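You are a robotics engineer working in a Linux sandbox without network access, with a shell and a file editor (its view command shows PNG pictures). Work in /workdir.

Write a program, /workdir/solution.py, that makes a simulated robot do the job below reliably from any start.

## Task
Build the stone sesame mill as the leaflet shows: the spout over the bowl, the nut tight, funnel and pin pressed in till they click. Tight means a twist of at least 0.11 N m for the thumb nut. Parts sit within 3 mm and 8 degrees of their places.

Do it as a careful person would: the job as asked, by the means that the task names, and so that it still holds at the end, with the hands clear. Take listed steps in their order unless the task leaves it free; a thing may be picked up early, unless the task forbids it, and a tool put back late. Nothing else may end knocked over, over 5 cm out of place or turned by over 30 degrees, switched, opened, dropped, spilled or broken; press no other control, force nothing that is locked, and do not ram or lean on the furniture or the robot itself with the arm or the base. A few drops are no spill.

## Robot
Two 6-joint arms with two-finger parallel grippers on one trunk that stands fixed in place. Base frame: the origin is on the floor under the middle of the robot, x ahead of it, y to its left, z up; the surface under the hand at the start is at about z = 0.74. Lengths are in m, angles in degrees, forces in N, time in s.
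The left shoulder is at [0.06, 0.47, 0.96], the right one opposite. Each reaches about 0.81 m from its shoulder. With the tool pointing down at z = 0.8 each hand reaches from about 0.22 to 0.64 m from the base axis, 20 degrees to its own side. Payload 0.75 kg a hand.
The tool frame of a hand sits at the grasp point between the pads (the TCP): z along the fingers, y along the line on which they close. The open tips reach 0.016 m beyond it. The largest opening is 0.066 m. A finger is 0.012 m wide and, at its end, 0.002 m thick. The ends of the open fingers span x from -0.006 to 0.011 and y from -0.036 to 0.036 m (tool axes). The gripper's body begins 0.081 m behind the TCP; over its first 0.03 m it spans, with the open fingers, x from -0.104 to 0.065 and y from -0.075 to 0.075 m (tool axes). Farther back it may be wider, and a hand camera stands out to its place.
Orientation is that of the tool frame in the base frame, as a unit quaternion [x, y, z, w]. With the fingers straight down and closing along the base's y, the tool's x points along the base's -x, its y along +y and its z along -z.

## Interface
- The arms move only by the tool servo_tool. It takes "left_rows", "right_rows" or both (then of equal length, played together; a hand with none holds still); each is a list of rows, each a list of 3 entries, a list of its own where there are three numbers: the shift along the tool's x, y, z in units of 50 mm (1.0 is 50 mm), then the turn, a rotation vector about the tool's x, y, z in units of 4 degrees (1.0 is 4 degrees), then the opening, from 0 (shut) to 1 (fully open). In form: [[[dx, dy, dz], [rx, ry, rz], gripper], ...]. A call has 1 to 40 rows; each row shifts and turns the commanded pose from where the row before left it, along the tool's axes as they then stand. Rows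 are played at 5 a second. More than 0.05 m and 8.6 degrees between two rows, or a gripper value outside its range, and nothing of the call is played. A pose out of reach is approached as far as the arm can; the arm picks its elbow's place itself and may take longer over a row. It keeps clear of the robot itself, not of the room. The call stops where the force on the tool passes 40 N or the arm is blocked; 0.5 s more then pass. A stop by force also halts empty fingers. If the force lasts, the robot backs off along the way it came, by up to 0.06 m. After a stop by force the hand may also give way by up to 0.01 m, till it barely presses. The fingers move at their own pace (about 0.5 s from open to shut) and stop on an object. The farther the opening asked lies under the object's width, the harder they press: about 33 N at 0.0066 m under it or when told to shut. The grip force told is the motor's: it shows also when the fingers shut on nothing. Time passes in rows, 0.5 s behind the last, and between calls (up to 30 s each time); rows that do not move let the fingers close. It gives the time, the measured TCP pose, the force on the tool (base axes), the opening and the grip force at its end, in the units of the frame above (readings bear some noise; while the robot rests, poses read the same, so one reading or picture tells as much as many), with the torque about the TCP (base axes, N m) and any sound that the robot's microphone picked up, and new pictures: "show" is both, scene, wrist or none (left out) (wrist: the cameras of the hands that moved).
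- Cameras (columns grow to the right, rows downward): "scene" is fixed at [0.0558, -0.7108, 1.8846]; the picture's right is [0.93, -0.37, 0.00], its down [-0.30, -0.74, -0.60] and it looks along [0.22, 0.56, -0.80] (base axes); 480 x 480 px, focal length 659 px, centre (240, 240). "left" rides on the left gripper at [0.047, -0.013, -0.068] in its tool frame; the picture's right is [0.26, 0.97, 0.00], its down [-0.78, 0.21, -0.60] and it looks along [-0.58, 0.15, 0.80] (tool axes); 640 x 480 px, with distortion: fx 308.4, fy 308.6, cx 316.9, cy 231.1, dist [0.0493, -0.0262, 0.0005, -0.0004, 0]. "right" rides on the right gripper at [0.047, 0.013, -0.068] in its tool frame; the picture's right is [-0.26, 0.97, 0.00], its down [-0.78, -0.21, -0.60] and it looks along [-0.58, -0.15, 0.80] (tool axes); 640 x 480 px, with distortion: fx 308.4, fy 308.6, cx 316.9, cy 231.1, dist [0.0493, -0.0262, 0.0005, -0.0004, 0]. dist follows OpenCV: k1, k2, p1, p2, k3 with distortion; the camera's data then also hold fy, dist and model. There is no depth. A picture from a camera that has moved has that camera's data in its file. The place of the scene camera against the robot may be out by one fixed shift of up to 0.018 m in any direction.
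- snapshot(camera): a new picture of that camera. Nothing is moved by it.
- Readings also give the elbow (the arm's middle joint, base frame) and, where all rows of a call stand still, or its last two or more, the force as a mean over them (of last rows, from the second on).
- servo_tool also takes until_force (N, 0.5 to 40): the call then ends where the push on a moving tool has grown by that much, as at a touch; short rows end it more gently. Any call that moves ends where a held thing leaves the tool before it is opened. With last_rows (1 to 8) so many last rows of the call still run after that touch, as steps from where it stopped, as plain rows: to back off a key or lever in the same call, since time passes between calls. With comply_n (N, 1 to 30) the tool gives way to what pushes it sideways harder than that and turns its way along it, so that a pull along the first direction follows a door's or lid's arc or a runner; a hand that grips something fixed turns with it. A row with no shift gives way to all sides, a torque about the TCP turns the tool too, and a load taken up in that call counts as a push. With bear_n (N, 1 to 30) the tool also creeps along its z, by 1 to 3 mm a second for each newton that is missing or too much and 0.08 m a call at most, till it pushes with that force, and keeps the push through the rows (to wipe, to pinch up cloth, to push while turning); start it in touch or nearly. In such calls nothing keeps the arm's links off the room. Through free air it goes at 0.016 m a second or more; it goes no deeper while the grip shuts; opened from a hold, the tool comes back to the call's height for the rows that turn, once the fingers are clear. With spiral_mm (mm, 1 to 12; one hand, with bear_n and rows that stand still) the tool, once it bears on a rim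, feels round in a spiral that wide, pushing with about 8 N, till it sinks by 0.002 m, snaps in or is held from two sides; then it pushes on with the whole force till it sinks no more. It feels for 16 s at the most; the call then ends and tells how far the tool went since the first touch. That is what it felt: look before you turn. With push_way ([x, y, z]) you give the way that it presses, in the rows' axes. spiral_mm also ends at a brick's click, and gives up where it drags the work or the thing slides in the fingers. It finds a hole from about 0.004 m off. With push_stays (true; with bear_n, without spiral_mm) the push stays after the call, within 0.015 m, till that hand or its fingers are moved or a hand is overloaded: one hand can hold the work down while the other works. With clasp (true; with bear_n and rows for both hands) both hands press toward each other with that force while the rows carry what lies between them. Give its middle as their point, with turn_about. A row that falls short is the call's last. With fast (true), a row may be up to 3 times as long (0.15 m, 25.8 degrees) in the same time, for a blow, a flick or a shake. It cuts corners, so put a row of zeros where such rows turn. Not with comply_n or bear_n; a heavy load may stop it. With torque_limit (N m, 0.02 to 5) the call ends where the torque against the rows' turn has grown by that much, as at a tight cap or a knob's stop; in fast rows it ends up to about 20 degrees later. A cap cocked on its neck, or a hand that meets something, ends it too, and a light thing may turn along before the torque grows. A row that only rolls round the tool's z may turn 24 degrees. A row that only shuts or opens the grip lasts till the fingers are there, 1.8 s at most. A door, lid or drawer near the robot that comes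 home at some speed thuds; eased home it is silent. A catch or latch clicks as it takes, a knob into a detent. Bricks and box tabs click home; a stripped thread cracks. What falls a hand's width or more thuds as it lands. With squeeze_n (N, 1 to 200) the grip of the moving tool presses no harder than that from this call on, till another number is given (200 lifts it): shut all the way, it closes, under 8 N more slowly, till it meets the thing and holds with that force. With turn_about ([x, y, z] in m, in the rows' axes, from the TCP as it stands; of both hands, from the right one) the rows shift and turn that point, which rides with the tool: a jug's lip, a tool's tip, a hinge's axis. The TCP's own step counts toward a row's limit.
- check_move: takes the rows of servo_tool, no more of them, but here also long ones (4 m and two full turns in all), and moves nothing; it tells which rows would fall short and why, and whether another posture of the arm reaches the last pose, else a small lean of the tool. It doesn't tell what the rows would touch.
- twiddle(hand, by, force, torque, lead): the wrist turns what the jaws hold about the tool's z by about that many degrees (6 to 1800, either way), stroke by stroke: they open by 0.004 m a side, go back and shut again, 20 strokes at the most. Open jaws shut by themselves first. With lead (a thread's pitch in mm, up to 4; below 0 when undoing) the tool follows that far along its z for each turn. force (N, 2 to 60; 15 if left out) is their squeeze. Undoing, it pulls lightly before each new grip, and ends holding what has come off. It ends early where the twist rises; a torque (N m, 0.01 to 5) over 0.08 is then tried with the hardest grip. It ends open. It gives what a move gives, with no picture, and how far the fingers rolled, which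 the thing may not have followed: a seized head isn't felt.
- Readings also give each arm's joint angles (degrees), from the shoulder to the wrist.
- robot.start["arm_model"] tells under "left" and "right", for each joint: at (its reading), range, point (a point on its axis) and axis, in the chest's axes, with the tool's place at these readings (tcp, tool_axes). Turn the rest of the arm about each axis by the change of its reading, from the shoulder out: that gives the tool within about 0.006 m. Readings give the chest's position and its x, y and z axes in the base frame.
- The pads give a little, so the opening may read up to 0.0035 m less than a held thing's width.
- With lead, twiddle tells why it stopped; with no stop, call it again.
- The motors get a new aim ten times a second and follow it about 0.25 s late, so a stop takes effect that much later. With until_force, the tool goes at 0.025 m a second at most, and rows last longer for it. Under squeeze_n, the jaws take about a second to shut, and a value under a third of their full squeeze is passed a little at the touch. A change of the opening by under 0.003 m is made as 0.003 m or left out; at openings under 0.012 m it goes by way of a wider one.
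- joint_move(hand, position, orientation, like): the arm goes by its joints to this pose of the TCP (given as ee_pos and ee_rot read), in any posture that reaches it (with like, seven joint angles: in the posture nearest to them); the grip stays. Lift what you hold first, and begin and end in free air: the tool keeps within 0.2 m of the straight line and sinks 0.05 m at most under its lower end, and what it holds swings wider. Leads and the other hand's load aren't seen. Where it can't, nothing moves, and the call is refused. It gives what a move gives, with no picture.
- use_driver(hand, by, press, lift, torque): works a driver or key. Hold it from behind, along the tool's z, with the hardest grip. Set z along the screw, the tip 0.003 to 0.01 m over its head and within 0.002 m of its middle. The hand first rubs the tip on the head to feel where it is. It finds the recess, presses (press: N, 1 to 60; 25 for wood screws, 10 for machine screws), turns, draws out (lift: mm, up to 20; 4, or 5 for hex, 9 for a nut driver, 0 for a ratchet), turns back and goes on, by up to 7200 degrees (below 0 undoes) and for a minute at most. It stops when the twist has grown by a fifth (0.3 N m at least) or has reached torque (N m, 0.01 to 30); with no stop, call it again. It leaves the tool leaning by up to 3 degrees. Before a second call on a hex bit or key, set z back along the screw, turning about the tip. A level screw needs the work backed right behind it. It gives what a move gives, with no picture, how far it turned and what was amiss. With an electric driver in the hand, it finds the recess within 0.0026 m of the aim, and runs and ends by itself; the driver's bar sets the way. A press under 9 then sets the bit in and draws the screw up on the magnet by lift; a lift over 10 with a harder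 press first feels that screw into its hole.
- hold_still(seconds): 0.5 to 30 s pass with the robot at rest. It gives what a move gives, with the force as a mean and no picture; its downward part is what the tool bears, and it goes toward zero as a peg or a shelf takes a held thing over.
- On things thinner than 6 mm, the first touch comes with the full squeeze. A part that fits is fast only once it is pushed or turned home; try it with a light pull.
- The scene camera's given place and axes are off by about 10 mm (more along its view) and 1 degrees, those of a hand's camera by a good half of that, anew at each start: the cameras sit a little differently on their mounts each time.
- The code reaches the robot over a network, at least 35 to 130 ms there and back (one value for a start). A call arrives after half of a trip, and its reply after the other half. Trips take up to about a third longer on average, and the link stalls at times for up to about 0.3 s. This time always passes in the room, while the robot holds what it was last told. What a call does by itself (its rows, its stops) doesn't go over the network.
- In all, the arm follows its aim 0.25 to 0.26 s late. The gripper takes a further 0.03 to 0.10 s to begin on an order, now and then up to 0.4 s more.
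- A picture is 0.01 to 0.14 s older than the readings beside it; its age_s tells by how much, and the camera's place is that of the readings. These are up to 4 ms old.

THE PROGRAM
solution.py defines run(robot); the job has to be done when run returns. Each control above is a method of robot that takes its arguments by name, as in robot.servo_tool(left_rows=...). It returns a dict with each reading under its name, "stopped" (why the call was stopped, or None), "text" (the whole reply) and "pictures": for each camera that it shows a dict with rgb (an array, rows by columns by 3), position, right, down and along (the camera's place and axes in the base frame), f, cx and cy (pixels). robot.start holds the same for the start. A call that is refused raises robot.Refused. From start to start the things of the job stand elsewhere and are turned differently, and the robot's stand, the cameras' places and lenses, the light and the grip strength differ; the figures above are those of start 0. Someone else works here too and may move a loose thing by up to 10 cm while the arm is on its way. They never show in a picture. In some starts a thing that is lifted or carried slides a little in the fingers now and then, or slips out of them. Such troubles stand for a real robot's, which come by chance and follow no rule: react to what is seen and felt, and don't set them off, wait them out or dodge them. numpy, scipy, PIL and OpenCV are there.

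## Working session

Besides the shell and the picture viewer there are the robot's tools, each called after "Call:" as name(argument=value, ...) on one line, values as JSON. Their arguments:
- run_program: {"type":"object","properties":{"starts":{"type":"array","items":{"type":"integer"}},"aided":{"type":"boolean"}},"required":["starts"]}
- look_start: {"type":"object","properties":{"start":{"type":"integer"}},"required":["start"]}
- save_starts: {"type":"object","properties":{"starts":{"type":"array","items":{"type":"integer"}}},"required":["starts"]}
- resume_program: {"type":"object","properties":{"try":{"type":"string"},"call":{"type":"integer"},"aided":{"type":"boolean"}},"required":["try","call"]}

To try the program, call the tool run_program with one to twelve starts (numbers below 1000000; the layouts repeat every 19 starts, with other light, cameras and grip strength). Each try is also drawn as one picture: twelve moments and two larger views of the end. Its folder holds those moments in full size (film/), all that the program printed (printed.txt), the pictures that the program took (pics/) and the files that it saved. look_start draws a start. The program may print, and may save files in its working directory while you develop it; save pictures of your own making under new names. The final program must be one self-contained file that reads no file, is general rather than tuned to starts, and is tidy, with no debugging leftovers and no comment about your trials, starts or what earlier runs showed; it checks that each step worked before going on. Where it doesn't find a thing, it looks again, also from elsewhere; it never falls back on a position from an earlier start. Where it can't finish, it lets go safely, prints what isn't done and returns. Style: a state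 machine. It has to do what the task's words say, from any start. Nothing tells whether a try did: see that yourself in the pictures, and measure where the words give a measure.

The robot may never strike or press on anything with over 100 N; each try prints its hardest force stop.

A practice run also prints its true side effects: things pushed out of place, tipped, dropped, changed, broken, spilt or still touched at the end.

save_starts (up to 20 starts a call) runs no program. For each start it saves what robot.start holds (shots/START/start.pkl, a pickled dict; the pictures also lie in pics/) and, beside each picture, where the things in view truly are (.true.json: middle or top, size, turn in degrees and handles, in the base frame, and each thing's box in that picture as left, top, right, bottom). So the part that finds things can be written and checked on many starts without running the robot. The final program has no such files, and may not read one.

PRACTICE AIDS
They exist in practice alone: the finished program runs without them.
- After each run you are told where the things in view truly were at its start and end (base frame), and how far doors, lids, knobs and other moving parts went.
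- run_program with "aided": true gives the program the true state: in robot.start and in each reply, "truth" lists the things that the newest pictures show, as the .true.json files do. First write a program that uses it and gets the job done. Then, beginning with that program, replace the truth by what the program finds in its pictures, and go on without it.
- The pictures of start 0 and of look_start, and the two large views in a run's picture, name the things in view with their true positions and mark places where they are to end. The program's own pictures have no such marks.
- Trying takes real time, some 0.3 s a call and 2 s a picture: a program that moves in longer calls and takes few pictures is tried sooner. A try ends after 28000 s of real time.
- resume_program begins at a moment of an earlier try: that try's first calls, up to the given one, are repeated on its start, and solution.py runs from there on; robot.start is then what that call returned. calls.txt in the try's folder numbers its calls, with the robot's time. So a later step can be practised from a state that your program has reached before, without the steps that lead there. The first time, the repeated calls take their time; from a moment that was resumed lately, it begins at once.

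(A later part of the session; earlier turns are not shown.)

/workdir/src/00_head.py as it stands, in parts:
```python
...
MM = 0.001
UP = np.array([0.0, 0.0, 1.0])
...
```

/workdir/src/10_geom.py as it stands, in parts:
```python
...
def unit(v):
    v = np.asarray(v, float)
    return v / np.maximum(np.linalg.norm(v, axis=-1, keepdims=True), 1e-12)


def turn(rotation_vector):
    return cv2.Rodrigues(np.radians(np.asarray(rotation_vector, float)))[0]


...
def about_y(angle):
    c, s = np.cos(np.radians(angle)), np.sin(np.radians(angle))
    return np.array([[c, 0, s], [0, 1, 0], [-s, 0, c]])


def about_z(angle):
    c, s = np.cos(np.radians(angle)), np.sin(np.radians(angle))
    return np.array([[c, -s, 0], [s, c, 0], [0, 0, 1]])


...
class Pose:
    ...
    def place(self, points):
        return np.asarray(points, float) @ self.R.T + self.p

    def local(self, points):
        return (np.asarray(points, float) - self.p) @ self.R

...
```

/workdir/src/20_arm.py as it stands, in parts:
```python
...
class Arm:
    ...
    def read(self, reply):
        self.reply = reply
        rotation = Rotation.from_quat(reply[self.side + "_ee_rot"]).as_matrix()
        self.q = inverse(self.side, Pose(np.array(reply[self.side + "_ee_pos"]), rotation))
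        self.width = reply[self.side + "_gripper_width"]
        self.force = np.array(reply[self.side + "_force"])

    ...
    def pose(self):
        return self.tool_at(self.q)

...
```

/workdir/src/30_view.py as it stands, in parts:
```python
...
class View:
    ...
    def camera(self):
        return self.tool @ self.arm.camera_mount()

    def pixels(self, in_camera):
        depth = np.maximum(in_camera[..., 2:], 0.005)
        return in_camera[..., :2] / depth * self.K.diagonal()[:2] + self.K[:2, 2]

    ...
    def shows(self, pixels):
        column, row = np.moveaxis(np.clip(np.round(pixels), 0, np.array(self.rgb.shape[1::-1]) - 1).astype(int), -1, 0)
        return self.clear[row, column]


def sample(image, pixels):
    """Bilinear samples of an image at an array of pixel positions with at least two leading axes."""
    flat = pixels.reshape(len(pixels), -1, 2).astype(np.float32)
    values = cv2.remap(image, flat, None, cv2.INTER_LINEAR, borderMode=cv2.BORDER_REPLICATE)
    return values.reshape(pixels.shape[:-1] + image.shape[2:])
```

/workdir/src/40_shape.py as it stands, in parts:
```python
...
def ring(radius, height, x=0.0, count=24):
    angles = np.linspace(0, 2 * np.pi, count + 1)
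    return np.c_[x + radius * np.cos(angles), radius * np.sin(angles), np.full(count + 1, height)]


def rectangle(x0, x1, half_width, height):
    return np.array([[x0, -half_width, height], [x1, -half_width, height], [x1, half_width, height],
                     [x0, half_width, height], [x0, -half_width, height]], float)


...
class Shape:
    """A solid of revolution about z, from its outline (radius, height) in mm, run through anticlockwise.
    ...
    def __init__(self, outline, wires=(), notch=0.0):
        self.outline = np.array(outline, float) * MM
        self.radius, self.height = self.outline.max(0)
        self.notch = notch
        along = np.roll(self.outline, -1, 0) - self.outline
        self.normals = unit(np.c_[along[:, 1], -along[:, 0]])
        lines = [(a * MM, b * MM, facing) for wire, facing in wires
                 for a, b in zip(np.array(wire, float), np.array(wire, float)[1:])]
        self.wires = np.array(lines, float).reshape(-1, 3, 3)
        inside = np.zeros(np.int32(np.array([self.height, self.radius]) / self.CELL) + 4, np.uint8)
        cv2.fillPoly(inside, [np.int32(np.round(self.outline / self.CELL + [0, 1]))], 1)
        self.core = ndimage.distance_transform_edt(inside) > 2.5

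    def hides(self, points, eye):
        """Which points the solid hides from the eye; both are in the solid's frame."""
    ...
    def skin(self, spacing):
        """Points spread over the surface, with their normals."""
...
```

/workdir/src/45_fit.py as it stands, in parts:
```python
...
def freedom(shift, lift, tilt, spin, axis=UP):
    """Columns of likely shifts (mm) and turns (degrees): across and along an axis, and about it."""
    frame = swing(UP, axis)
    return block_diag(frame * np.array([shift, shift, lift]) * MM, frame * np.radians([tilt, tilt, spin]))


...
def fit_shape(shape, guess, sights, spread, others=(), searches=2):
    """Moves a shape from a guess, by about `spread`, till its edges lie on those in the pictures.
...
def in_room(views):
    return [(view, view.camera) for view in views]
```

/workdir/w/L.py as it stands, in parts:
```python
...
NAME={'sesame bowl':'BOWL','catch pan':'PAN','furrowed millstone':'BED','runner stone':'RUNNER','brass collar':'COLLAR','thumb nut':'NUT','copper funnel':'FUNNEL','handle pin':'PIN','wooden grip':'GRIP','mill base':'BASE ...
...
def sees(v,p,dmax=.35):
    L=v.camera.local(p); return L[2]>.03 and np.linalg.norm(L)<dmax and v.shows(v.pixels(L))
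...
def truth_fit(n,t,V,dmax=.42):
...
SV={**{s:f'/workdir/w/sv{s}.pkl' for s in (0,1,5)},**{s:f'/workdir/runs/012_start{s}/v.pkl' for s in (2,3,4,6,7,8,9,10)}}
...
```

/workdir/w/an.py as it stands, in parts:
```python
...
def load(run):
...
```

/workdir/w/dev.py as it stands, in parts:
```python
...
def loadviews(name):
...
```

View /workdir/w/t0.png

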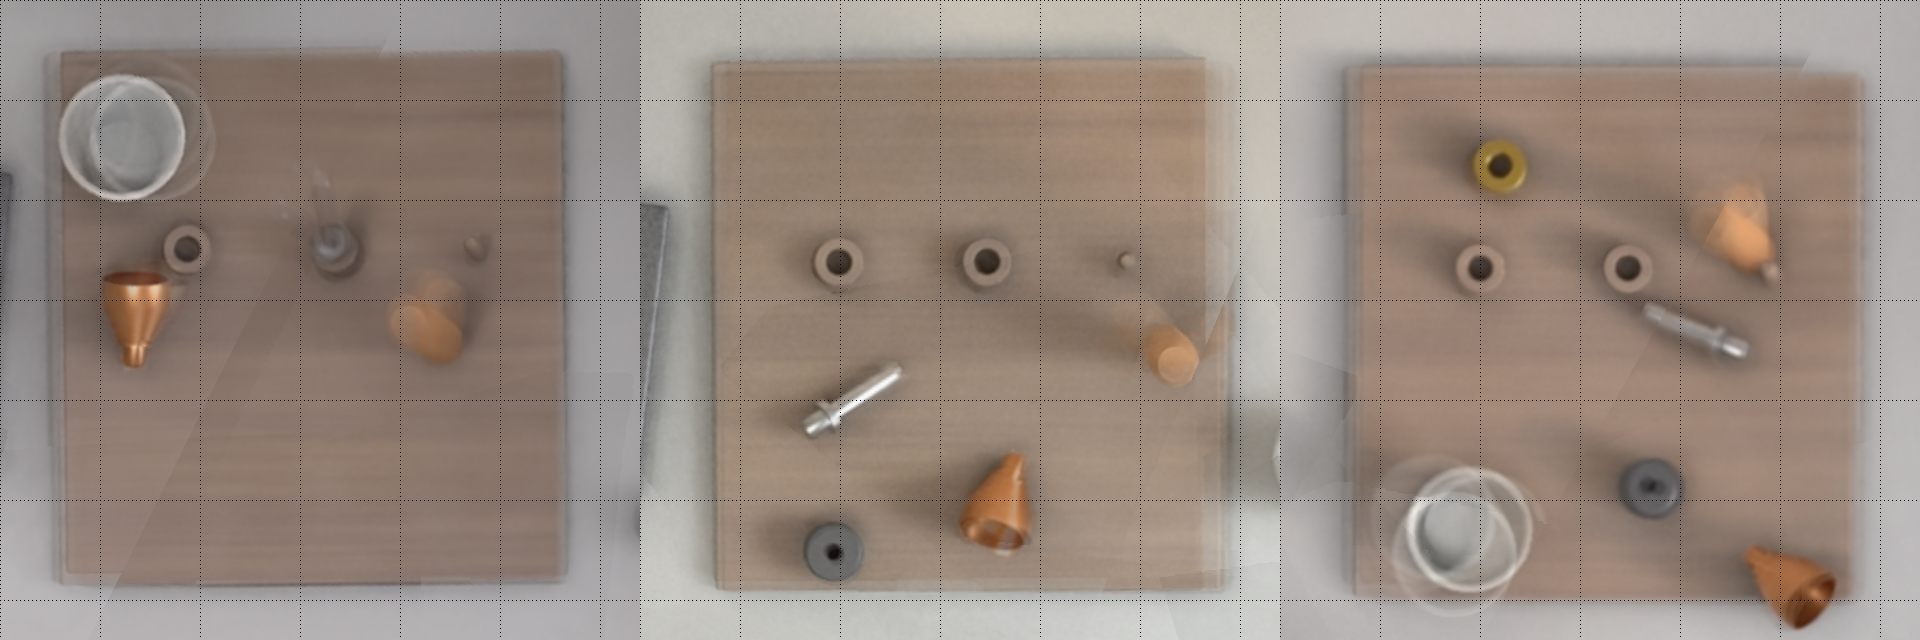

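```bash
cd /workdir; cat > src/42_parts.py <<'E'
# ---------------------------------------------------------------- the mill's parts

def square(side, height):
    return rectangle(-side / 2, side / 2, side / 2, height)


def board(length, width, fittings=()):
    return Shape([], [(rectangle(-length / 2, length / 2, width / 2, 7.5), UP)] + [(wire, UP) for wire in fittings])


SOCKETS = np.array([[-62, 32, 12, 18], [12, 32, 12, 18], [82, 32, 4.5, 22]])  # x, y, radius, top
FITTINGS_BOARD = board(250, 270, [ring(radius, top, x) + [0, y, 0] for x, y, radius, top in SOCKETS]
                       + [ring(6.2, top, x, 12) + [0, y, 0] for x, y, _, top in SOCKETS[:2]])
STONE_BOARD = board(260, 270)
BASE = Shape([(0, 22), (37, 22), (33, 64.5), (31.5, 66), (6, 66), (6, 152), (4, 154), (4, 171), (3, 172), (0, 172)],
             [(rectangle(-79.5, 149.5, 74.5, 21), UP), (ring(26, 24, 110), UP)]
             + [([(x, y, 66), (x, y, 104)], (x, y, 0)) for x in (-7, 7) for y in (-7, 7)])
BOWL = Shape([(0, 0), (21.7, 0), (29, 33.6), (28.8, 34), (26, 34), (19.5, 3), (0, 3)])
PAN = Shape([(0, 0), (62, 0), (70, 16.5), (69.8, 17), (66.5, 17), (58, 4), (19.8, 4), (19.8, 14), (0, 14)],
            [(square(14.4, 14), UP), (rectangle(72, 98, 13, 12.2)[:2], UP), (rectangle(72, 98, 13, 12.2)[2:4], UP)],
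            notch=12)
BED = Shape([(0, 0), (49.7, 0), (49.7, 23), (48.7, 24), (15.1, 24), (15.1, 35.4), (14.5, 36), (0, 36)],
            [(square(14.8, 36), UP)])
RUNNER = Shape([(6.4, 0), (50, 0), (50, 26.4), (48.3, 28.1), (20, 28.1), (20, 41.4), (19.4, 42), (6.4, 42)],
               [(ring(6.2, 28.1, x, 12), UP) for x in (-36, 36)])
COLLAR = Shape([(6.5, 0), (12.6, 0), (13, 0.4), (13, 11.6), (12.6, 12), (6.5, 12)])
NUT = Shape([(4.3, 0), (9, 0), (9, 4.2), (14, 4.2), (15, 5.2), (15, 14.8), (13.8, 16), (4.3, 16)])
FUNNEL = Shape([(3.5, 0), (4.5, 0), (5.7, 2.3), (5.7, 11.8), (8.5, 11.8), (8.5, 12.8), (16.5, 31.8), (16.5, 44),
                (16.1, 44), (16.1, 32), (3.5, 11)])
PIN = Shape([(0, 0), (4.6, 0), (5.8, 1.5), (5.8, 12), (9, 12), (9, 16), (5, 16), (5, 53), (3, 56), (0, 56)])
GRIP = Shape([(0, 0), (9.7, 0), (11.2, 21), (11, 41.8), (7.8, 46), (0, 46)])


E
python3 - <<'E'
s=open('/workdir/src/40_shape.py').read()
s=s.replace("""        self.outline = np.array(outline, float) * MM
        self.radius, self.height = self.outline.max(0)""","""        self.outline = np.array(outline or [(0, 0), (0, 1), (0, 2)], float) * MM
        self.radius, self.height = self.outline.max(0)""")
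open('/workdir/src/40_shape.py','w').write(s)
E
cat > w/gt.py <<'E'
# ground-truth poses in each survey's own frame
exec(open('w/L.py').read())
NAME.update({'mill fittings board':'FITTINGS_BOARD','millstone board':'STONE_BOARD'})
GT={}
for s,f in SV.items():
    arms,V,D=loadviews(f); T=D['truth']; X=[];Y=[]
    for n in ('runner stone','thumb nut','wooden grip','catch pan','furrowed millstone','brass collar'):
        ft,vs,d=truth_fit(n,T[n],V)
        if ft and ft.support>.35: c=ft.pose.place([0,0,globals()[NAME[n]].height/2]); X.append(c-d*MM); Y.append(c)
    X,Y=np.array(X),np.array(Y); A=np.zeros((len(X),3,6)); A[:,:,:3]=np.eye(3)
    for k in range(3): A[:,:,3+k]=np.cross(np.eye(3)[k],X-[.45,0,.75])
    w=np.ones(len(X))
    for it in range(8):
        Aw=(A*w[:,None,None]).reshape(-1,6); x=np.linalg.solve(Aw.T@Aw+np.diag([0,0,0,.003,.02,.003]),Aw.T@((Y-X)*w[:,None]).ravel()); r=np.linalg.norm(A@x-(Y-X),axis=1); w=1/np.sqrt(1+(r/.001)**2)
    R=turn(np.degrees(x[3:])); W=Pose(x[:3]+np.array([.45,0,.75])-R@[.45,0,.75],R); G={}; line=''
    for n,S in NAME.items():
        sh=globals()[S]; t=T[n]; c=np.array(t['centre']); best=None
        if n=='catch pan': c=c-about_z(t['yaw'])[:,0]*.014
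        if n=='mill base': c=c-about_z(t['yaw'])[:,0]*.035
        if 'board' in n: c[2]=.741
        c=W.place(c); vs=[v for v in V if sees(v,c*[1,1,0]+[0,0,.76],.45) or 'board' in n]
        for az in (range(0,360,15) if t['tilt']>3 else [0]):
            R=about_z(az)@about_y(t['tilt'])@about_z(t['yaw']-az) if t['tilt']>3 else about_z(t['yaw']); g=Pose(c-R[:,2]*sh.height/2,R)
            ft=fit_shape(sh,g,in_room(vs),freedom(1,1,.4,.6) if t['tilt']<=3 else freedom(1,1,3,6),searches=1)
            if best is None or ft.support>best.support: best=ft
        G[S]=(best.pose.p,best.pose.R); line+=' %s %.2f/%.1f'%(S[:4],best.support,1e3*np.linalg.norm(best.pose.place([0,0,sh.height/2])-c))
    GT[s]=G; print(s,(x[:3]*1e3).round(1),np.degrees(x[3:]).round(2),line)
pickle.dump(GT,open('w/gt.pkl','wb'))
E
time python3 w/gt.py
```

```text
0 [ 1.2 -3.4 -0. ] [ 0.3  -0.13 -0.46]  BOWL 0.65/0.4 PAN 0.55/0.5 BED 0.55/0.5 RUNN 0.45/0.8 COLL 0.40/0.8 NUT 0.47/0.2 FUNN 0.56/1.3 PIN 0.29/0.5 GRIP 0.61/0.6 BASE 0.48/1.1 FITT 0.40/0.7 STON 0.40/0.8
1 [ 2.   4.  -1.1] [-0.24  0.03  0.57]  BOWL 0.59/0.4 PAN 0.46/0.9 BED 0.40/0.9 RUNN 0.43/0.6 COLL 0.42/0.2 NUT 0.62/0.2 FUNN 0.43/0.9 PIN 0.37/0.8 GRIP 0.70/0.4 BASE 0.47/0.4 FITT 0.43/0.9 STON 0.48/1.0
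5 [3.8 3.7 1.6] [ 0.14 -0.11  0.47]  BOWL 0.55/1.4 PAN 0.47/0.9 BED 0.43/0.5 RUNN 0.42/1.6 COLL 0.50/0.3 NUT 0.59/0.4 FUNN 0.57/1.2 PIN 0.44/1.3 GRIP 0.62/0.4 BASE 0.45/1.5 FITT 0.42/0.5 STON 0.48/0.6
2 [ 5.1  3.9 -0.1] [-0.2  -0.11  0.44]  BOWL 0.63/0.6 PAN 0.53/0.2 BED 0.45/0.2 RUNN 0.46/0.5 COLL 0.35/0.5 NUT 0.51/0.4 FUNN 0.44/0.2 PIN 0.25/0.2 GRIP 0.66/0.3 BASE 0.46/0.9 FITT 0.41/1.1 STON 0.45/0.6
3 [-2.8  1.1  1.7] [-0.09 -0.14  0.4 ]  BOWL 0.64/0.8 PAN 0.60/0.9 BED 0.53/0.6 RUNN 0.49/0.3 COLL 0.37/0.3 NUT 0.51/0.5 FUNN 0.65/0.9 PIN 0.32/0.4 GRIP 0.68/0.3 BASE 0.47/0.5 FITT 0.36/0.3 STON 0.47/0.6
4 [ 0.  -2.1 -0.6] [ 0.03 -0.07 -0.11]  BOWL 0.65/0.7 PAN 0.48/0.5 BED 0.36/0.3 RUNN 0.36/0.6 COLL 0.40/0.2 NUT 0.53/0.3 FUNN 0.57/0.8 PIN 0.28/1.1 GRIP 0.67/0.4 BASE 0.40/0.3 FITT 0.42/1.0 STON 0.35/1.5
6 [ 2.1 -0.5  2.4] [ 0.11 -0.14  0.18]  BOWL 0.66/0.4 PAN 0.48/1.1 BED 0.55/1.0 RUNN 0.52/0.8 COLL 0.50/0.8 NUT 0.62/0.7 FUNN 0.37/1.2 PIN 0.30/0.4 GRIP 0.61/0.9 BASE 0.47/1.5 FITT 0.45/1.3 STON 0.42/1.0
7 [-1.  -3.  -1.7] [-0.02 -0.03 -0.11]  BOWL 0.60/0.8 PAN 0.58/0.4 BED 0.49/0.2 RUNN 0.50/0.7 COLL 0.36/1.0 NUT 0.50/0.5 FUNN 0.62/0.8 PIN 0.31/0.8 GRIP 0.59/0.7 BASE 0.46/0.7 FITT 0.40/1.7 STON 0.44/0.9
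8 [-2.1 -2.2 -1.5] [-0.08 -0.07 -0.34]  BOWL 0.54/0.7 PAN 0.57/0.3 BED 0.57/0.2 RUNN 0.55/0.3 COLL 0.39/0.3 NUT 0.40/0.4 FUNN 0.58/1.0 PIN 0.25/0.9 GRIP 0.52/0.5 BASE 0.48/0.4 FITT 0.41/1.1 STON 0.48/0.8
9 [-4.9  2.8 -1.1] [-0.28 -0.03  0.32]  BOWL 0.71/0.5 PAN 0.52/0.3 BED 0.43/0.2 RUNN 0.48/0.4 COLL 0.44/0.1 NUT 0.57/0.3 FUNN 0.62/0.8 PIN 0.28/1.1 GRIP 0.67/0.3 BASE 0.43/0.7 FITT 0.42/0.6 STON 0.46/0.6
10 [ 0.  -0.6  1.6] [-0.13 -0.24  0.01]  BOWL 0.59/0.4 PAN 0.55/0.5 BED 0.55/0.8 RUNN 0.48/0.5 COLL 0.33/0.6 NUT 0.41/0.2 FUNN 0.37/0.3 PIN 0.24/0.4 GRIP 0.48/0.3 BASE 0.39/0.5 FITT 0.31/1.1 STON 0.42/0.8
real	0m34.912s
user	1m2.589s
sys	0m0.133s
```

```bash
cd /workdir; cat > w/t.py <<'E'
exec(open('w/L.py').read())
GT=pickle.load(open('w/gt.pkl','rb'))
gx,gy=np.meshgrid(np.arange(.24,.68,.006),np.arange(-.6,.5,.006),indexing='ij'); G=np.stack([gx,gy,gx*0+.74],-1)
def feat(rgb): l=np.log(rgb+4.); return np.stack([l[...,0]-l[...,1],l[...,1]-l[...,2],l.mean(-1)],-1)
S={}; rng=np.random.default_rng(0)
for s,f in SV.items():
    arms,V,D=loadviews(f); P={k:Pose(*p) for k,p in GT[s].items()}; free=np.ones(gx.shape,bool); onb=np.zeros(gx.shape,bool); near=np.zeros(gx.shape,bool)
    for k,p in P.items():
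        L=p.local(G)
        if 'BOARD' in k: m=np.abs(L[...,:2]).max(-1); free&=m>.15; onb|=m<.115
        elif k=='BASE': near|=(np.abs(L[...,0]-.035)<.15)&(np.abs(L[...,1])<.11)
        else: near|=np.linalg.norm(G-p.p,axis=-1)<globals()[k].radius+.05
    refs=[]
    for v in V[:18]:
        L=v.camera.local(G); px=v.pixels(L); ok=v.shows(px)&(L[...,2]>.05)&(np.linalg.norm(L,axis=-1)<.45); F=feat(sample(v.rgb,px).astype(float))
        t=F[ok&free&~near]
        if len(t)<30: continue
        ref=np.median(t,0); refs.append(ref); S.setdefault('table',[]).append(t-ref); S.setdefault('board',[]).append(F[ok&onb&~near]-ref)
        for k,p in P.items():
            if 'BOARD' in k: continue
            sh=globals()[k]; pts,nr=sh.skin(max(.002,sh.radius/12))
            if k=='BASE': pts=np.c_[rng.uniform(-.07,.14,200),rng.uniform(-.07,.07,200),np.full(200,.022)]; nr=np.tile(UP,(200,1))
            eye=p.local(v.camera.p); m=((unit(eye-pts)*nr).sum(1)>.5)&~sh.hides(pts,eye); L2=v.camera.local(p.place(pts[m])); q=v.pixels(L2); m=v.shows(q)&(L2[:,2]>.05)&(np.linalg.norm(L2,axis=1)<.45)
            if m.sum()>10: S.setdefault(k,[]).append(feat(sample(v.rgb,q[m][None])[0].astype(float))-ref)
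    refs=np.array(refs); print(s,len(refs),refs[:7].mean(0).round(2),refs[:7].std(0).round(3),refs[-7:].mean(0).round(2),refs[-7:].std(0).round(3))
for k,l in S.items():
    a=np.vstack(l); m=np.array([np.median(x,0) for x in l if len(x)>5]); print('%-7s'%k,'pix',np.percentile(a,[10,50,90],axis=0).T.round(2).tolist(),'med',np.percentile(m,[3,97],axis=0).T.round(2).tolist())
E
python3 w/t.py
```

```text
0 18 [0.1  0.06 4.92] [0.003 0.005 0.1  ] [0.06 0.07 4.94] [0.002 0.005 0.054]
1 18 [ 0.01 -0.02  4.85] [0.015 0.006 0.232] [ 0.03 -0.01  4.88] [0.008 0.003 0.241]
5 18 [0.04 0.02 5.15] [0.002 0.004 0.114] [-0.03 -0.04  5.1 ] [0.003 0.005 0.083]
2 18 [0.02 0.04 4.86] [0.021 0.012 0.276] [-0.03  0.01  4.9 ] [0.02  0.014 0.122]
3 18 [0.02 0.03 4.99] [0.005 0.003 0.082] [0.   0.01 4.98] [0.006 0.009 0.06 ]
4 18 [0.01 0.04 4.94] [0.005 0.007 0.086] [0.03 0.06 5.12] [0.015 0.017 0.043]
6 18 [ 0.02 -0.    4.7 ] [0.006 0.007 0.199] [0.03 0.02 4.88] [0.013 0.007 0.081]
7 18 [0.06 0.08 5.  ] [0.002 0.006 0.096] [0.06 0.09 4.94] [0.004 0.007 0.102]
8 18 [0.01 0.01 5.  ] [0.012 0.013 0.039] [0.03 0.01 5.07] [0.01  0.014 0.041]
9 18 [-0.21 -0.14  4.97] [0.004 0.004 0.093] [-0.04 -0.02  4.94] [0.001 0.005 0.07 ]
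10 18 [-0.03  0.01  5.03] [0.001 0.003 0.083] [-0.01 -0.01  5.1 ] [0.003 0.002 0.046]
table   pix [[-0.01, 0.0, 0.17], [-0.02, 0.0, 0.2], [-0.41, 0.0, 0.16]] med [[0.0, 0.0], [0.0, 0.0], [-0.0, 0.0]]
board   pix [[0.15, 0.18, 0.21], [0.1, 0.14, 0.17], [-0.65, -0.42, -0.27]] med [[0.13, 0.21], [0.08, 0.18], [-0.69, -0.16]]
BOWL    pix [[-0.05, -0.02, 0.01], [-0.02, 0.02, 0.05], [-0.52, -0.09, 0.43]] med [[-0.04, 0.03], [-0.02, 0.04], [-0.42, 0.42]]
PAN     pix [[0.29, 0.44, 0.57], [0.09, 0.23, 0.38], [-1.1, -0.65, -0.17]] med [[0.26, 0.5], [0.07, 0.3], [-0.89, -0.1]]
RUNNER  pix [[0.01, 0.03, 0.06], [0.01, 0.03, 0.06], [-0.71, -0.18, 0.1]] med [[0.01, 0.06], [0.01, 0.06], [-0.57, 0.36]]
BASE    pix [[-0.02, 0.01, 0.03], [-0.06, -0.04, -0.01], [-0.96, -0.69, -0.37]] med [[-0.03, 0.03], [-0.07, -0.02], [-0.91, -0.34]]
FUNNEL  pix [[0.31, 0.55, 0.89], [0.3, 0.59, 0.82], [-1.72, -0.83, -0.05]] med [[0.47, 0.63], [0.41, 0.67], [-1.4, -0.39]]
PIN     pix [[0.01, 0.06, 0.15], [-0.01, 0.04, 0.11], [-0.83, -0.36, 0.21]] med [[0.03, 0.12], [0.01, 0.07], [-0.7, -0.13]]
BED     pix [[0.01, 0.03, 0.06], [0.01, 0.03, 0.05], [-0.59, -0.24, 0.04]] med [[0.02, 0.06], [0.01, 0.05], [-0.53, 0.25]]
COLLAR  pix [[0.18, 0.27, 0.38], [0.51, 0.9, 1.25], [-1.4, -0.75, -0.22]] med [[0.14, 0.32], [0.71, 1.06], [-1.24, 0.09]]
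NUT     pix [[-0.03, -0.0, 0.04], [-0.06, -0.03, 0.01], [-1.22, -0.73, -0.38]] med [[-0.05, 0.02], [-0.07, 0.01], [-1.26, -0.28]]
GRIP    pix [[0.33, 0.38, 0.45], [0.31, 0.41, 0.5], [-0.94, -0.32, -0.09]] med [[0.34, 0.44], [0.33, 0.49], [-1.0, -0.12]]
```

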